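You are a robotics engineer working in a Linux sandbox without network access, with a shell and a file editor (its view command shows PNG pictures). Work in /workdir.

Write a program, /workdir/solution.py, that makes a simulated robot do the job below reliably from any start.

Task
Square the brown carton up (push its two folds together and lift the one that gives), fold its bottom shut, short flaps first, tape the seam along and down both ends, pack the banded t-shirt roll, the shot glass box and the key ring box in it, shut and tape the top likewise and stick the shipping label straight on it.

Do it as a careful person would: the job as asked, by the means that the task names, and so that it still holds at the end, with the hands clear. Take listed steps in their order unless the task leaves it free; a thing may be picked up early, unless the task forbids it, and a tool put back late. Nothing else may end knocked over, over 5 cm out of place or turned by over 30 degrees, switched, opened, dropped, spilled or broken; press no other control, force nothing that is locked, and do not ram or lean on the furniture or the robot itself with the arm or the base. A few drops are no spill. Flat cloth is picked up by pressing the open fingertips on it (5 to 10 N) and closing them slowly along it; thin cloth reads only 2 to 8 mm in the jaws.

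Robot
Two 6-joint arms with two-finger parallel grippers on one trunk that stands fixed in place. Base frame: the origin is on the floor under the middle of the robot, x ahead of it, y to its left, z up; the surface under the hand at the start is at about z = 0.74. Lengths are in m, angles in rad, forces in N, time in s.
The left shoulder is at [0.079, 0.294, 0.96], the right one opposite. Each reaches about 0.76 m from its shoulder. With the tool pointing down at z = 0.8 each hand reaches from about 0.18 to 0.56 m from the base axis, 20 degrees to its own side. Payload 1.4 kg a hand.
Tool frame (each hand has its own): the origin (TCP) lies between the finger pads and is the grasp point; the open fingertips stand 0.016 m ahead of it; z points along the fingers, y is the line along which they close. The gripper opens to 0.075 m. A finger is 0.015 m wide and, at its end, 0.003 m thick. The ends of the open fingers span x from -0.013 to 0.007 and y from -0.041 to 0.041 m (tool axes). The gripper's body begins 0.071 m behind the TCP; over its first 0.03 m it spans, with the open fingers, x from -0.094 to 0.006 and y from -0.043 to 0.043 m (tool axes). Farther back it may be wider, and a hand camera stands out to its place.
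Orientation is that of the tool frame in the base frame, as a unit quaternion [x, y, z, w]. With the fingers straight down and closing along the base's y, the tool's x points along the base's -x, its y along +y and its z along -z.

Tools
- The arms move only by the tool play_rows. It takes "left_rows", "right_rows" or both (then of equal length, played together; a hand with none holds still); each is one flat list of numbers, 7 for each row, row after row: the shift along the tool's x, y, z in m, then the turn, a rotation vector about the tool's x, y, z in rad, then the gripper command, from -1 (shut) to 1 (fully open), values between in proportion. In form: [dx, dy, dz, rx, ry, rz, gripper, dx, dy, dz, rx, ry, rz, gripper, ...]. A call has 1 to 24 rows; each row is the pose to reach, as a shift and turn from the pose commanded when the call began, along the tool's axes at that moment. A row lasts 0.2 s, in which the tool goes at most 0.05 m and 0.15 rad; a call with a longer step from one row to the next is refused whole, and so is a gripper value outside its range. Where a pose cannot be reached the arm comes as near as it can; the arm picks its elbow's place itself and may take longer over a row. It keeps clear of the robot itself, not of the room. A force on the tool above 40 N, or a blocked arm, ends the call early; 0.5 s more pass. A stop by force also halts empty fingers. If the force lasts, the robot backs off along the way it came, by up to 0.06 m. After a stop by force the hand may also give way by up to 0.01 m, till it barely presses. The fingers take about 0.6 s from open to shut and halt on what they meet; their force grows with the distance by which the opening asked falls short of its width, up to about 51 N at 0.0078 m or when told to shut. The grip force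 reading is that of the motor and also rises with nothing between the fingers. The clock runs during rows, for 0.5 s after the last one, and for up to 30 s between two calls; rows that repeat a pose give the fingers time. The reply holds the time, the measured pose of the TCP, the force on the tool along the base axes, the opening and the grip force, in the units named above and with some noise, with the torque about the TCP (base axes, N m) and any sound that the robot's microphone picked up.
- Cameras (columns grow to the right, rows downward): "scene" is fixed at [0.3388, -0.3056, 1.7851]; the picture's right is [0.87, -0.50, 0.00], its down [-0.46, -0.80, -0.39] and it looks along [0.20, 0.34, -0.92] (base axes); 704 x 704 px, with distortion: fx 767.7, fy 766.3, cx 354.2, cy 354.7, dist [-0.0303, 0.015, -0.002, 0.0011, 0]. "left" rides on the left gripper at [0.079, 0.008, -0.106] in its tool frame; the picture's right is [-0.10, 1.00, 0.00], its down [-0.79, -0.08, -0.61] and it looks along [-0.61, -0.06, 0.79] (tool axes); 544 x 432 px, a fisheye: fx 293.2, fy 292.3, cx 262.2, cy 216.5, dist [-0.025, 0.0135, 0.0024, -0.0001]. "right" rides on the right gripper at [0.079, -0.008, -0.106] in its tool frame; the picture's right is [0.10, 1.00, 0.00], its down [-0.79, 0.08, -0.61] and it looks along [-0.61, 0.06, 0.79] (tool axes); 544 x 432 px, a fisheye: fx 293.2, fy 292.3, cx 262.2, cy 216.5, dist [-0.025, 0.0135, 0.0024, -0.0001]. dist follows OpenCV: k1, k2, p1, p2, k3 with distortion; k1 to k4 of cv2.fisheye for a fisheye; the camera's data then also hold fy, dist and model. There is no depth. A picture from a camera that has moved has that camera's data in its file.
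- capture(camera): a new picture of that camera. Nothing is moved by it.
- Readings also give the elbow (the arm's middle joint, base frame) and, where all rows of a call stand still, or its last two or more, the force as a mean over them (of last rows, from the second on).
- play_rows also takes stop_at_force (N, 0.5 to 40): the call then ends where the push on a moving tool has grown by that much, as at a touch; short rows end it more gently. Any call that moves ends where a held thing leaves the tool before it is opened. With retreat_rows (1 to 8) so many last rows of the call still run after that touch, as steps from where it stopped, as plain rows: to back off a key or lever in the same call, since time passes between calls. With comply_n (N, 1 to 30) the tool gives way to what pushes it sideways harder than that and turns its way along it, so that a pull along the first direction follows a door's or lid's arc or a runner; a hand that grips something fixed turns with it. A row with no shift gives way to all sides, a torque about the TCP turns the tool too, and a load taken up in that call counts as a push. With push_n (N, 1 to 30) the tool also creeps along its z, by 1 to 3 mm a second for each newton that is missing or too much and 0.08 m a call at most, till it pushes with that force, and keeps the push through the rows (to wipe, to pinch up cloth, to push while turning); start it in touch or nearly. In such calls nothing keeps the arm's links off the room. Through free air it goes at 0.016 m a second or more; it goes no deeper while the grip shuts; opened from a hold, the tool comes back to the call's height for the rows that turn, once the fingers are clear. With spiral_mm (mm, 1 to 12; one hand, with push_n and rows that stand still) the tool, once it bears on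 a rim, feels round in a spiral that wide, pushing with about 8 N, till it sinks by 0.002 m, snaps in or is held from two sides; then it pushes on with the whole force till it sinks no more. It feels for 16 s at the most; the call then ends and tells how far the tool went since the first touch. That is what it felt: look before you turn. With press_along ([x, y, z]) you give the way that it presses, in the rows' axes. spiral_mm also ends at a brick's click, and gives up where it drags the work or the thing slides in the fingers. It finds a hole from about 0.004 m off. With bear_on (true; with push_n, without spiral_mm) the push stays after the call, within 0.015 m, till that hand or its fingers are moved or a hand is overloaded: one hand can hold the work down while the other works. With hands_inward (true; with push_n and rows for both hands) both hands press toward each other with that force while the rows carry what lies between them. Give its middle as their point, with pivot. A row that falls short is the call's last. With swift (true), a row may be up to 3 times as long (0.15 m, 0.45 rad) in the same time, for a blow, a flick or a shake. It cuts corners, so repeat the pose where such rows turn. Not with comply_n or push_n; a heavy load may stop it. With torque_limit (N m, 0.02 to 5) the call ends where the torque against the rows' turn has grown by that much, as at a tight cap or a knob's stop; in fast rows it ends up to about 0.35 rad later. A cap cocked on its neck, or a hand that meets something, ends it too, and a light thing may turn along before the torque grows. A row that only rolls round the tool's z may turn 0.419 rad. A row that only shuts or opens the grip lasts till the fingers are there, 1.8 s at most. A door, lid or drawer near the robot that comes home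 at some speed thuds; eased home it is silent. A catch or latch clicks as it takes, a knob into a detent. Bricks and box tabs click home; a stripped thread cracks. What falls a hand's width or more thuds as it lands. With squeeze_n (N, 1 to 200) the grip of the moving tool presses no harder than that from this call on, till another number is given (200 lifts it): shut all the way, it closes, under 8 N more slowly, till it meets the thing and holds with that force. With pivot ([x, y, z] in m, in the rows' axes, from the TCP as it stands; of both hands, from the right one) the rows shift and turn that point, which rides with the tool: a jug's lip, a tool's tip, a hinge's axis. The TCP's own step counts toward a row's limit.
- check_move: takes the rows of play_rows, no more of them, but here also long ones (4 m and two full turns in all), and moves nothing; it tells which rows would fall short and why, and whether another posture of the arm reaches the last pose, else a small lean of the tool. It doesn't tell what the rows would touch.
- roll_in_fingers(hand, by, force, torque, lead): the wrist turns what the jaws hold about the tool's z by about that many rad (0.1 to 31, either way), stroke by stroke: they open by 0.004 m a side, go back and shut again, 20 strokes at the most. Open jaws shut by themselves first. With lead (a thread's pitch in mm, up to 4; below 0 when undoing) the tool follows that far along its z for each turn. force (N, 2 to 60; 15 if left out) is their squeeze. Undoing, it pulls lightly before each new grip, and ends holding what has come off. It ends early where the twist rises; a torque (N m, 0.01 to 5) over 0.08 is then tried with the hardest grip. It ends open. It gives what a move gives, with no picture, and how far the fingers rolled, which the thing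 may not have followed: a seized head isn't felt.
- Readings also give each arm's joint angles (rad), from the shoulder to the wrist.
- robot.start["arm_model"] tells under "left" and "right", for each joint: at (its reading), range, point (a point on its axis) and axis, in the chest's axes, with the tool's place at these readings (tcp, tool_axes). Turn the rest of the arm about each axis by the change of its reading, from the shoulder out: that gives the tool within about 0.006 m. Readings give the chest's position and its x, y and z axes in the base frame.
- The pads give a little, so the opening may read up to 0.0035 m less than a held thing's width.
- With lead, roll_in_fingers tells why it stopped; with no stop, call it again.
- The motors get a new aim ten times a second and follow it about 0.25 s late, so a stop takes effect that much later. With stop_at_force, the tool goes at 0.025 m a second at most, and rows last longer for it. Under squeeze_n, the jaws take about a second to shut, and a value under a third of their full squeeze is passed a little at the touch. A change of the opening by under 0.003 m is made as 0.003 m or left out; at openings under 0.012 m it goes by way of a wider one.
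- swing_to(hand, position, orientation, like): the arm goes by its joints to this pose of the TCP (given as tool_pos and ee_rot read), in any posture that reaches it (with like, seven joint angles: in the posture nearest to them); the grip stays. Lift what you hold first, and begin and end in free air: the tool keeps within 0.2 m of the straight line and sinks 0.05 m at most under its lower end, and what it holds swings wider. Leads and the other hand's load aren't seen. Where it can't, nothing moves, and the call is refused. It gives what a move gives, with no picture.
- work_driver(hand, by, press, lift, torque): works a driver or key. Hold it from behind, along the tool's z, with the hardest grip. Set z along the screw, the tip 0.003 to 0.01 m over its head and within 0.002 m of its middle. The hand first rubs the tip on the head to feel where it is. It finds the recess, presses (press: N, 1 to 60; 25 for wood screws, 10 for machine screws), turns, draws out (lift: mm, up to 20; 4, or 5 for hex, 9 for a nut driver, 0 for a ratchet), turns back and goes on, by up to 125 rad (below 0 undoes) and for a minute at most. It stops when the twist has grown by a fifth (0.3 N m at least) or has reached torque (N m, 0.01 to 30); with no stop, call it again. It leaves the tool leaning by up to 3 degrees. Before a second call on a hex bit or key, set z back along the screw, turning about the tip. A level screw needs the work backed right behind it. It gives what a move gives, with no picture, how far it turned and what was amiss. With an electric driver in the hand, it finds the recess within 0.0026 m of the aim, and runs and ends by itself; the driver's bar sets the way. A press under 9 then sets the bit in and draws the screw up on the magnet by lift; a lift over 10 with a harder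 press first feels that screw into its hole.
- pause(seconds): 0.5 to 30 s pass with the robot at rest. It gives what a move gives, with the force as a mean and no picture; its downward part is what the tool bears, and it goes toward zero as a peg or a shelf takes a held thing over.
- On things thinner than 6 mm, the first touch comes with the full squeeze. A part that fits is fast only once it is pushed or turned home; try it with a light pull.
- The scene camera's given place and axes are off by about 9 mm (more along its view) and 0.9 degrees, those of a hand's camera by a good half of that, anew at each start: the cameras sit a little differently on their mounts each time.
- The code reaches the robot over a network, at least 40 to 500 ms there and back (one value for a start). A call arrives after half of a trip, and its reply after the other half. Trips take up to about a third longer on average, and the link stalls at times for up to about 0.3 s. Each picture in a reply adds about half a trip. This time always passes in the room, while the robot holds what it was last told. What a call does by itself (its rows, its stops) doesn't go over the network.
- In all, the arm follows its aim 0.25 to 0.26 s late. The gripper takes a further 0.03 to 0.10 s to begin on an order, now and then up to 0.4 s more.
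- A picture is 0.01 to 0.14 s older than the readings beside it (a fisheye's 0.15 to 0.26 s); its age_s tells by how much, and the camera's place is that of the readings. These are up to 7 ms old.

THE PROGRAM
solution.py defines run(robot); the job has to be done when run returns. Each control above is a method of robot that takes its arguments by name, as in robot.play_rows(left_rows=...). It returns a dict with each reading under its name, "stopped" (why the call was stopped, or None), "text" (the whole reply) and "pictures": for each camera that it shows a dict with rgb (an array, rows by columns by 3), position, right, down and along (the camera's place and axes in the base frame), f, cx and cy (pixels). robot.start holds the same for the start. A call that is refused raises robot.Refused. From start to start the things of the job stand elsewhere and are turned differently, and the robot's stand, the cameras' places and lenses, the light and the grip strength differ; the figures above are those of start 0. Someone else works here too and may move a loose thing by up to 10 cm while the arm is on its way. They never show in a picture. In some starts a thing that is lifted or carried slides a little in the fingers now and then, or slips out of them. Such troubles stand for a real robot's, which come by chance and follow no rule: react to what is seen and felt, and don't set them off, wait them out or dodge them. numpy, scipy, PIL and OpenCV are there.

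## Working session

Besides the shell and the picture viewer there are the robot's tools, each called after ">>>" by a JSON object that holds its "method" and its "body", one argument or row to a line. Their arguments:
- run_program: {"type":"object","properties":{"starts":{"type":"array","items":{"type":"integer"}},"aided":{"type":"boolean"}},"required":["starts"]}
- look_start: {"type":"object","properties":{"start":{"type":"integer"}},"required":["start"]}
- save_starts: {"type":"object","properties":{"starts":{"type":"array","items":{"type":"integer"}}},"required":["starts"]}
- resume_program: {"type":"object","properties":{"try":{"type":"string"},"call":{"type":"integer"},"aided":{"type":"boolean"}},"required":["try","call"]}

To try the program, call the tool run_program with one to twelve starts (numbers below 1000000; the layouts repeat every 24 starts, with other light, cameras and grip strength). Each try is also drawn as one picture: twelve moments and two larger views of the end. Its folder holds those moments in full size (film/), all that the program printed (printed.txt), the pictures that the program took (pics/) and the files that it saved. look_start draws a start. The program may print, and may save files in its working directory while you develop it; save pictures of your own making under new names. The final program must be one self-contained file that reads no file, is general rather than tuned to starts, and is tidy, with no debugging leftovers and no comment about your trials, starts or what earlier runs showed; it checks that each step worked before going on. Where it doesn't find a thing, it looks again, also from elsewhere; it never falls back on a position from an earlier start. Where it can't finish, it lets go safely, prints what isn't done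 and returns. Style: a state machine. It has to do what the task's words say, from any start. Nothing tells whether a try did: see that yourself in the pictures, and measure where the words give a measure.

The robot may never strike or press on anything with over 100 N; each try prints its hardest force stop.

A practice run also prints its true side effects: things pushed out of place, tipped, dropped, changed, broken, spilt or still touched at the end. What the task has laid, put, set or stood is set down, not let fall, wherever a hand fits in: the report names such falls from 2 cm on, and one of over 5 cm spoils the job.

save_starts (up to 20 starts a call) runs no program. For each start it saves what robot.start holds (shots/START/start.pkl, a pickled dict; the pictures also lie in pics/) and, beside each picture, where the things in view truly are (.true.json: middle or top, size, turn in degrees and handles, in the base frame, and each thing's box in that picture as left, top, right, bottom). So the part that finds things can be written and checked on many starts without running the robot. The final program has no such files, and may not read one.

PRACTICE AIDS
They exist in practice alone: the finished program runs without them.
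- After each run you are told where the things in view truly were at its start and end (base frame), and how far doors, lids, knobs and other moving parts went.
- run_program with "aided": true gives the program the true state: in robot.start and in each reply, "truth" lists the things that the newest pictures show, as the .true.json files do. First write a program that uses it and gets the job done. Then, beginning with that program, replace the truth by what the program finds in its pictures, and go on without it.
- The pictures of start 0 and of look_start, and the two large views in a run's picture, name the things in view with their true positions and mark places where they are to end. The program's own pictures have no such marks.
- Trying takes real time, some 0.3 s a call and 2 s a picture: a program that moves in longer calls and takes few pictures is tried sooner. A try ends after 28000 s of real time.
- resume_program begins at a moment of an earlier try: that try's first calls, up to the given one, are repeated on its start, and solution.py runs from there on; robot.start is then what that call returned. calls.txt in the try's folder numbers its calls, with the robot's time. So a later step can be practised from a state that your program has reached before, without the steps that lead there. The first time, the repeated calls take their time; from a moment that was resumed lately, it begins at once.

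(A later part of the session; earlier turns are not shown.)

```bash
cd /workdir && ls && ls dev && wc -l dev/*.py && cat dev/mk.sh dev/show dev/last
```

```text
__pycache__
dev
pics
runs
shots
solution.py
start0
tmp
cam.py
crop.py
dbg.py
e1.py
e10.py
e11.py
e12.py
e13.py
e14.py
e15.py
e16.py
e17.py
e18.py
e19.py
e2.py
e20.py
e21.py
e22.py
e3.py
e4.py
e5.py
e6.py
e7.py
e8.py
e9.py
kin.py
last
mk.sh
mont.py
off.py
rig.py
show
   47 dev/cam.py
   14 dev/crop.py
  110 dev/dbg.py
   18 dev/e1.py
   44 dev/e10.py
   32 dev/e11.py
   24 dev/e12.py
   24 dev/e13.py
   27 dev/e14.py
   22 dev/e15.py
   27 dev/e16.py
   19 dev/e17.py
   33 dev/e18.py
   18 dev/e19.py
   25 dev/e2.py
   20 dev/e20.py
   20 dev/e21.py
   22 dev/e22.py
   13 dev/e3.py
   26 dev/e4.py
   26 dev/e5.py
   22 dev/e6.py
   16 dev/e7.py
   31 dev/e8.py
   61 dev/e9.py
  111 dev/kin.py
   13 dev/mont.py
    9 dev/off.py
   75 dev/rig.py
  949 total
#!/bin/bash
rm -f /workdir/tmp/var_*; cd /workdir/dev; cat kin.py cam.py rig.py dbg.py "$@" > ../solution.py
if [ -n "$RES" ]; then python3 - <<P
import glob,pickle,base64
r,n="$RES".split(":"); f=glob.glob('/workdir/runs/%03d_*/ck_%s.pkl'%(int(r),n))[0]
b=open(f,'rb').read(); open('/workdir/solution.py','a').write('\nRESUME = %r\n'%base64.b64encode(b).decode())
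import re,pickletools
ops=[a for o,a,p in pickletools.genops(b)]; i=ops.index('n'); print('resume try',f.split('/')[-2],'call',[a for a in ops[i:] if isinstance(a,int)][0])
P
fi
python3 -m py_compile ../solution.py
#!/bin/bash
R=$(/workdir/dev/last $1); echo $R; cut -c1-300 $R/log.txt | sed 's/[a-z]*[BT]=-\?0 //g'; tail -5 $R/printed.txt; tail -1 $R/calls.txt
#!/bin/bash
ls -d /workdir/runs/*/ | sort -V | tail -n ${1:-1} | head -1
```

```bash
cd /workdir && cat dev/kin.py dev/rig.py dev/dbg.py dev/cam.py
```

```text
import numpy as np
from scipy.spatial.transform import Rotation as Rot

UP = np.array([0.0, 0.0, 1.0])


def unit(v):
    v = np.asarray(v, float)
    return v / np.linalg.norm(v)


def rot(axis, angle):
    return Rot.from_rotvec(unit(axis) * angle).as_matrix()


def pose(p, R=None):
    T = np.eye(4)
    T[:3, 3] = p
    if R is not None:
        T[:3, :3] = R
    return T


def axes_zx(z, x):
    """Rotation whose z is the given direction and whose x lies as near as can be to the second."""
    z = unit(z)
    x = unit(np.asarray(x, float) - np.dot(x, z) * z)
    return np.column_stack([x, np.cross(z, x), z])


def axes_zy(z, y):
    z = unit(z)
    y = unit(np.asarray(y, float) - np.dot(y, z) * z)
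    return np.column_stack([np.cross(y, z), y, z])


def moved(T, shift):
    T = T.copy()
    T[:3, 3] += shift
    return T


def turned(T, axis, angle, about):
    R = rot(axis, angle)
    about = np.asarray(about, float)
    return pose(about - R @ about, R) @ T


def inv(T):
    return pose(-T[:3, :3].T @ T[:3, 3], T[:3, :3].T)


def apply(T, pts):
    return np.asarray(pts, float) @ T[:3, :3].T + T[:3, 3]


def gap(A, B):
    """Distance and angle between two poses."""
    return np.linalg.norm(B[:3, 3] - A[:3, 3]), Rot.from_matrix(A[:3, :3].T @ B[:3, :3]).magnitude()


def blend(A, B, t):
    turn = Rot.from_matrix(A[:3, :3].T @ B[:3, :3]).as_rotvec()
    return pose(A[:3, 3] + t * (B[:3, 3] - A[:3, 3]), A[:3, :3] @ Rot.from_rotvec(t * turn).as_matrix())


SIDE = {"left": 1.0, "right": -1.0}
UPPER, FORE, FORE_BEND, WRIST = 0.264, float(np.hypot(0.245, 0.06)), float(np.arctan2(0.06, 0.245)), 0.074
WRIST_IN_TOOL = np.array([-0.044, 0.0, -0.1663])
LOW = np.array([-2.583, -1.536, 0.035, -1.536, 0.035, -2.059])
HIGH = np.array([3.019, 2.059, 3.054, 1.536, 3.107, 2.059])


def solve(hand, T):
    """Joint angles for a tool pose, the room left to the nearest limit (rad, below 0: out of reach), and the joints' places."""
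    s = SIDE[hand]
    base = np.array([0.06, 0.3 * s, 0.96])
    wrist = T[:3, 3] + T[:3, :3] @ WRIST_IN_TOOL
    az = np.arctan2(wrist[1] - base[1], wrist[0] - base[0])
    out, side = np.array([np.cos(az), np.sin(az), 0.0]), np.array([-np.sin(az), np.cos(az), 0.0])
    z = T[:3, 2]
    yaw = np.arcsin(np.clip(z @ side, -1, 1))
    pitch = np.arctan2(-z[2], z @ out)
    if pitch < -1.6:
        pitch += 2 * np.pi
    normal = np.sin(pitch) * out + np.cos(pitch) * UP
    shoulder = base + 0.02 * out
    knuckle = wrist - WRIST * (np.cos(pitch) * out - np.sin(pitch) * UP)
    r, h = (knuckle - shoulder) @ out, knuckle[2] - shoulder[2]
    far = np.hypot(r, h)
    bend = np.arccos(np.clip((far ** 2 - UPPER ** 2 - FORE ** 2) / (2 * UPPER * FORE), -1, 1))
    q2 = np.arctan2(r, h) - np.arctan2(FORE * np.sin(bend), UPPER + FORE * np.cos(bend))
    q3 = bend + FORE_BEND
    roll = np.arctan2(np.cross(-normal, T[:3, 0]) @ z, -normal @ T[:3, 0])
    q = np.array([-s * az, q2, q3, pitch - q2 - q3 + np.pi / 2, np.pi / 2 + s * yaw, -s * roll])
    room = min((q - LOW).min(), (HIGH - q).min(), 12.0 * (UPPER + FORE - far))
    elbow = shoulder + UPPER * (np.sin(q2) * out + np.cos(q2) * UP)
    return q, room, (shoulder, elbow, knuckle, wrist)


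HAND_BALLS = np.array([[-0.044, 0, -0.125, 0.071], [-0.044, 0, -0.085, 0.042], [0.085, 0, -0.11, 0.032], [0, 0, 0, 0.035]])


def reach(hand, T):
    """Room to the joints' limits (rad) or to the robot's own stand (0.1 for each cm), whichever is less."""
    _, room, (_, _, knuckle, wrist) = solve(hand, T)
    balls = np.vstack([np.column_stack([apply(T, HAND_BALLS[:, :3]), HAND_BALLS[:, 3]]), [*knuckle, 0.04], [*wrist, 0.04]])
    x, y, z, r = balls.T
    bench = np.hypot(np.maximum(x - 0.16, 0), np.maximum(z - 0.841, 0)) - r
    block = np.sqrt(np.maximum(x - 0.098, 0) ** 2 + np.maximum(np.abs(np.abs(y) - 0.3) - 0.06, 0) ** 2 + np.maximum(z - 1.0, 0) ** 2) - r
    return min(room, 10 * min(bench.min(), block.min(), (x - r).min() - 0.06))
HANDS = ("left", "right")


class Rig:
    """The two arms, moved by absolute tool poses."""

    def __init__(self, robot):
        self.robot = robot
        self.last = robot.start
        self.cmd = {h: self.at(h) for h in HANDS}
        self.grip = {h: float(np.clip(self.last[h + "_finger_gap"] / 0.0375 - 1, -1, 1)) for h in HANDS}

    def at(self, hand):
        return pose(self.last[hand + "_tool_pos"], Rot.from_quat(self.last[hand + "_ee_rot"]).as_matrix())

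    def force(self, hand):
        return np.array(self.last[hand + "_force"])

    def opening(self, hand):
        return self.last[hand + "_finger_gap"]

    def rows(self, paths, grips=None, **options):
        """Plays equally long lists of poses; returns why it was stopped, or None."""
        grips = grips or {}
        n = len(next(iter(paths.values())))
        parts = -(-n // 24)
        size = -(-n // parts)
        for first in range(0, n, size):
            args = {}
            for h, path in paths.items():
                back, flat = inv(self.cmd[h]), []
                for k in range(first, min(n, first + size)):
                    D = back @ path[k]
                    self.grip[h] = float(grips[h][k]) if h in grips else self.grip[h]
                    flat += [*D[:3, 3], *Rot.from_matrix(D[:3, :3]).as_rotvec(), self.grip[h]]
                    self.cmd[h] = path[k]
                args[h + "_rows"] = [round(float(v), 6) for v in flat]
            self.last = self.robot.play_rows(**args, **options)
            why = self.last["stopped"] or ("out of reach" if "out of reach" in self.last["text"] else None)
            if why:
                for h in paths:
                    self.cmd[h] = self.at(h)
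                return why
        return None

    def go(self, step=0.04, turn=0.14, hold=0, jaws=None, **kw):
        """Moves the named hands through their lists of poses together, at most `step` m and `turn` rad a row."""
        ways = {h: kw.pop(h) for h in HANDS if kw.get(h) is not None}
        kw = {k: v for k, v in kw.items() if k not in HANDS}
        ways = {h: [w] if isinstance(w, np.ndarray) else list(w) for h, w in ways.items()}
        for h, width in (jaws or {}).items():
            self.grip[h] = float(np.clip(width / 0.0375 - 1, -1, 1))
            ways.setdefault(h, [self.cmd[h]])
        legs = max(len(w) for w in ways.values())
        ways = {h: [self.cmd[h]] + w + [w[-1]] * (legs - len(w)) for h, w in ways.items()}
        paths = {h: [] for h in ways}
        for k in range(legs):
            gaps = [gap(w[k], w[k + 1]) for w in ways.values()]
            n = max(1, int(np.ceil(max(max(d / step, a / turn) for d, a in gaps) - 1e-6)))
            for h, w in ways.items():
                paths[h] += [blend(w[k], w[k + 1], (i + 1) / n) for i in range(n)]
        return self.rows({h: p + [p[-1]] * hold for h, p in paths.items()}, **kw)

    def swing(self, hand, T):
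        q = solve(hand, T)[0]
        self.last = self.robot.swing_to(hand=hand, position=[float(v) for v in T[:3, 3]],
                                        orientation=[float(v) for v in Rot.from_matrix(T[:3, :3]).as_quat()],
                                        like=[float(v) for v in np.insert(q, 2, 0.0)])
        self.cmd[hand] = self.at(hand) if self.last["stopped"] else T
        return self.last["stopped"]

    def picture(self, camera):
        reply = self.robot.capture(camera=camera)
        self.seen = reply
        return reply["pictures"][camera]
import json, time
np.set_printoptions(precision=4, suppress=True, linewidth=200)
_log = open("log.txt", "a")
def log(*a):
    print(*a, file=_log, flush=True)
def truth(r):
    return {t["name"].replace("brown carton ", ""): t for t in r.get("truth", [])}
def st(g, tag=""):
    for h in HANDS:
        A = g.at(h); C = g.cmd[h]
        log(tag, h[0], "at", A[:3, 3], "err", np.round((A[:3, 3] - C[:3, 3]) * 1000, 1), "ang", np.round(np.degrees(Rot.from_matrix(A[:3, :3] @ C[:3, :3].T).as_rotvec()), 1), "F", g.force(h), "gap", g.opening(h), "stop", (g.last["stopped"] or "")[:90])
def look_pose(hand, eye, target, upv=(0, 0, 1)):
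    """tool pose so that the hand camera is at eye and looks at target"""
    s = SIDE[hand]
    al = unit([-0.6088, -0.0606 * s, 0.791]); ri = unit(np.array([-0.1 * s, 0.995, 0.0])); ri = unit(ri - (ri @ al) * al)
    C = pose([0.079, 0.008 * s, -0.106], np.column_stack([ri, np.cross(al, ri), al]))
    z = unit(np.array(target, float) - eye)
    W = pose(eye, axes_zy(z, np.array(upv, float)))
    return W @ inv(C)
def view(g, hand, target, dist, d, xhint=(0, 0, -1), off=20):
    """put the hand camera at dist from target, looking along d, target in the free upper part of the picture"""
    d = unit(d)
    R = axes_zx(d, xhint)
    R = R @ rot([0, 1, 0], np.radians(off))
    eye = np.array(target) - dist * d
    return pose(eye - R @ [0.079, 0.008 * SIDE[hand], -0.106], R)
def tr(g, tag="", cam="scene"):
    g.picture(cam)
    T = truth(g.seen)
    s = " ".join("%s=%.0f" % (n.replace(" flap", "").replace("bottom", "B").replace("top", "T").replace(" ", ""), t["now"]) for n, t in sorted(T.items()) if "now" in t)
    c = T.get("brown carton"); i = T.get("inside")
    log(tag, "t=%.0f" % g.last["time"], s, "| front", c and (c["centre"], c["yaw"], c["tilt"]), "| in", i and (i["top"], i["yaw"]))
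    return T
def tip(p, R):
    return pose(np.array(p) - R @ [0, 0, 0.016], R)
def settle(g, n=2, **tg):
    for _ in range(n):
        g.go(**{h: moved(g.cmd[h], np.clip(T[:3, 3] - g.at(h)[:3, 3], -0.01, 0.01) * 0.8) for h, T in tg.items()})
def wall_angle(T):
    for n in ("left wall", "right wall"):
        if n in T: return T[n]["now"]
    if "back wall" in T: return 180 - T["back wall"]["now"]
    return -1
def s1(g, tag=""):
    log(tag, " | ".join("%s %s e%s F%s" % (h[0], np.round(g.at(h)[:3, 3], 3), np.round((g.at(h)[:3, 3] - g.cmd[h][:3, 3]) * 1000).astype(int), np.round(g.force(h)).astype(int)) for h in HANDS), (g.last["stopped"] or "")[:80])
_rows = Rig.rows
def _rows_dbg(self, paths, grips=None, **o):
    for h, p in paths.items():
        r = [reach(h, T) for T in p]
        if min(r) < 0.02: log("!!REACH", h, round(min(r), 2), solve(h, p[int(np.argmin(r))])[0], p[int(np.argmin(r))][:3, 3])
    out = _rows(self, paths, grips, **o)
    for l in self.last["text"].split("\n"):
        if not l.startswith(("time", "left_", "right_", "chest", "left joints", "right joints")): log("   >>", l[:260])
    return out
Rig.rows = _rows_dbg
import pickle, base64, os
RESUME = None
class Counted:
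    def __init__(self, robot, n=0):
        self._r = robot; self.n = n; self.start = robot.start; self.Refused = robot.Refused
    def __getattr__(self, k):
        f = getattr(self._r, k)
        def call(**kw):
            self.n += 1
            return f(**kw)
        return call
def ck(g, name, obj=None):
    last = {k: v for k, v in g.last.items() if k not in ("pictures", "truth")}
    pickle.dump(dict(n=g.robot.n, cmd=g.cmd, grip=g.grip, last=last, obj=obj), open("ck_%s.pkl" % name, "wb"))
def dev_rig(robot):
    g = Rig.__new__(Rig)
    if RESUME:
        d = pickle.loads(base64.b64decode(RESUME))
        g.robot = Counted(robot, d["n"]); g.cmd, g.grip, g.last, g.obj = d["cmd"], d["grip"], d["last"], d["obj"]
    else:
        g.__init__(Counted(robot)); g.obj = None
    return g
def variant():
    for k in range(100):
        try:
            os.close(os.open("/workdir/tmp/var_%d" % k, os.O_CREAT | os.O_EXCL)); return k
        except FileExistsError: pass
        except Exception as e:
            log("no variant", e); return 0
KPTS = {"left wall": (0.1067, 0, 0), "right wall": (-0.1067, 0, 0), "back wall": (0, 0.0767, 0), "brown carton": (0, -0.0767, 0)}
for _n, _p in list(KPTS.items()):
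    for _e, _s in (("top", 1), ("bottom", -1)):
        KPTS["%s %s flap" % (_n.split()[0].replace("brown", "front"), _e)] = (_p[0], _p[1], _s * (0.047 if _p[0] else 0.051))
def ktruth(T):
    a, b = zip(*[(KPTS[n], t["pivot"] if "flap" in n else t["centre"]) for n, t in T.items() if n in KPTS])
    a, b = np.array(a), np.array(b)
    R = Rot.align_vectors(b - b.mean(0), a - a.mean(0))[0].as_matrix()
    return pose(b.mean(0) - R @ a.mean(0), R)
def kp(g, tag="", cam="scene"):
    g.picture(cam); T = truth(g.seen)
    s = " ".join("%s=%.0f" % (n.replace(" flap", "").replace("bottom", "B").replace("top", "T").replace(" ", ""), t["now"]) for n, t in sorted(T.items()) if "now" in t and abs(t["now"]) > 1.5)
    try: K = ktruth(T)
    except Exception as e: log(tag, "no K", s); return None
    log(tag, "#%d t=%.0f" % (g.robot.n, g.last["time"]), s, "| c", np.round(K[:3, 3], 3), "x", np.round(K[:3, 0], 2), "z", np.round(K[:3, 2], 2))
    return K
def pick(h, f, grid):
    """best parameters for a family of pose lists"""
    r, p = max(((min(reach(h, T) for T in f(*p)), p) for p in grid), key=lambda t: t[0]); log("   pick", h, round(r, 2), p); return p
def both(seq): return {h: [s[h] for s in seq] for h in HANDS}
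def rad(a): return np.radians(a)
def heading(a): return np.array([np.cos(rad(a)), np.sin(rad(a)), 0.0])
def seam(K, near=60):
    """level frame at the carton's centre, x along the seam"""
    a = np.degrees(np.arctan2(K[1, 0], K[0, 0])); a = (a - near + 90) % 180 - 90 + near
    return pose(K[:3, 3], rot(UP, rad(a)))
import cv2


class Cam:
    """A picture with its camera's place and lens."""

    def __init__(self, pic):
        self.rgb = np.ascontiguousarray(pic["rgb"]).astype(np.uint8) if "rgb" in pic else None
        U, _, Vt = np.linalg.svd(np.column_stack([pic["right"], pic["down"], pic["along"]]).astype(float))
        self.T = pose(pic["position"], U @ Vt)
        self.f = np.array([pic["f"], pic.get("fy", pic["f"])], float)
        self.c = np.array([pic["cx"], pic["cy"]], float)
        self.k = np.array(list(pic.get("dist", [])) + [0.0] * 5, float)[:5]
        self.fisheye = pic.get("model") == "fisheye"

    def project(self, pts):
        p = (np.asarray(pts, float) - self.T[:3, 3]) @ self.T[:3, :3]
        k = self.k
        if self.fisheye:
            r = np.maximum(np.hypot(p[..., 0], p[..., 1]), 1e-9)
            t = np.arctan2(r, p[..., 2])
            t2 = t * t
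            d = p[..., :2] * (t * (1 + t2 * (k[0] + t2 * (k[1] + t2 * (k[2] + t2 * k[3])))) / r)[..., None]
        else:
            depth = np.maximum(p[..., 2], 1e-3)
            x, y = np.clip(p[..., 0] / depth, -1.5, 1.5), np.clip(p[..., 1] / depth, -1.5, 1.5)
            r2 = x * x + y * y
            radial = 1 + r2 * (k[0] + r2 * (k[1] + r2 * k[4]))
            d = np.stack([x * radial + 2 * k[2] * x * y + k[3] * (r2 + 2 * x * x),
                          y * radial + k[2] * (r2 + 2 * y * y) + 2 * k[3] * x * y], -1)
        return d * self.f + self.c

    def rays(self, px):
        px = np.asarray(px, float)
        K = np.array([[self.f[0], 0, self.c[0]], [0, self.f[1], self.c[1]], [0, 0, 1]])
        flat = px.reshape(-1, 1, 2)
        n = cv2.fisheye.undistortPoints(flat, K, self.k[:4]) if self.fisheye else cv2.undistortPoints(flat, K, self.k)
        d = np.column_stack([n.reshape(-1, 2), np.ones(len(flat))]) @ self.T[:3, :3].T
        return (d / np.linalg.norm(d, axis=1, keepdims=True)).reshape(px.shape[:-1] + (3,))

    def on_level(self, px, z):
        d = self.rays(px)
        return self.T[:3, 3] + d * ((z - self.T[2, 3]) / d[..., 2])[..., None]

    def sample(self, pts, image=None):
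        uv = self.project(pts).astype(np.float32)
        return cv2.remap(self.rgb if image is None else image, uv[..., 0], uv[..., 1], cv2.INTER_LINEAR)
```

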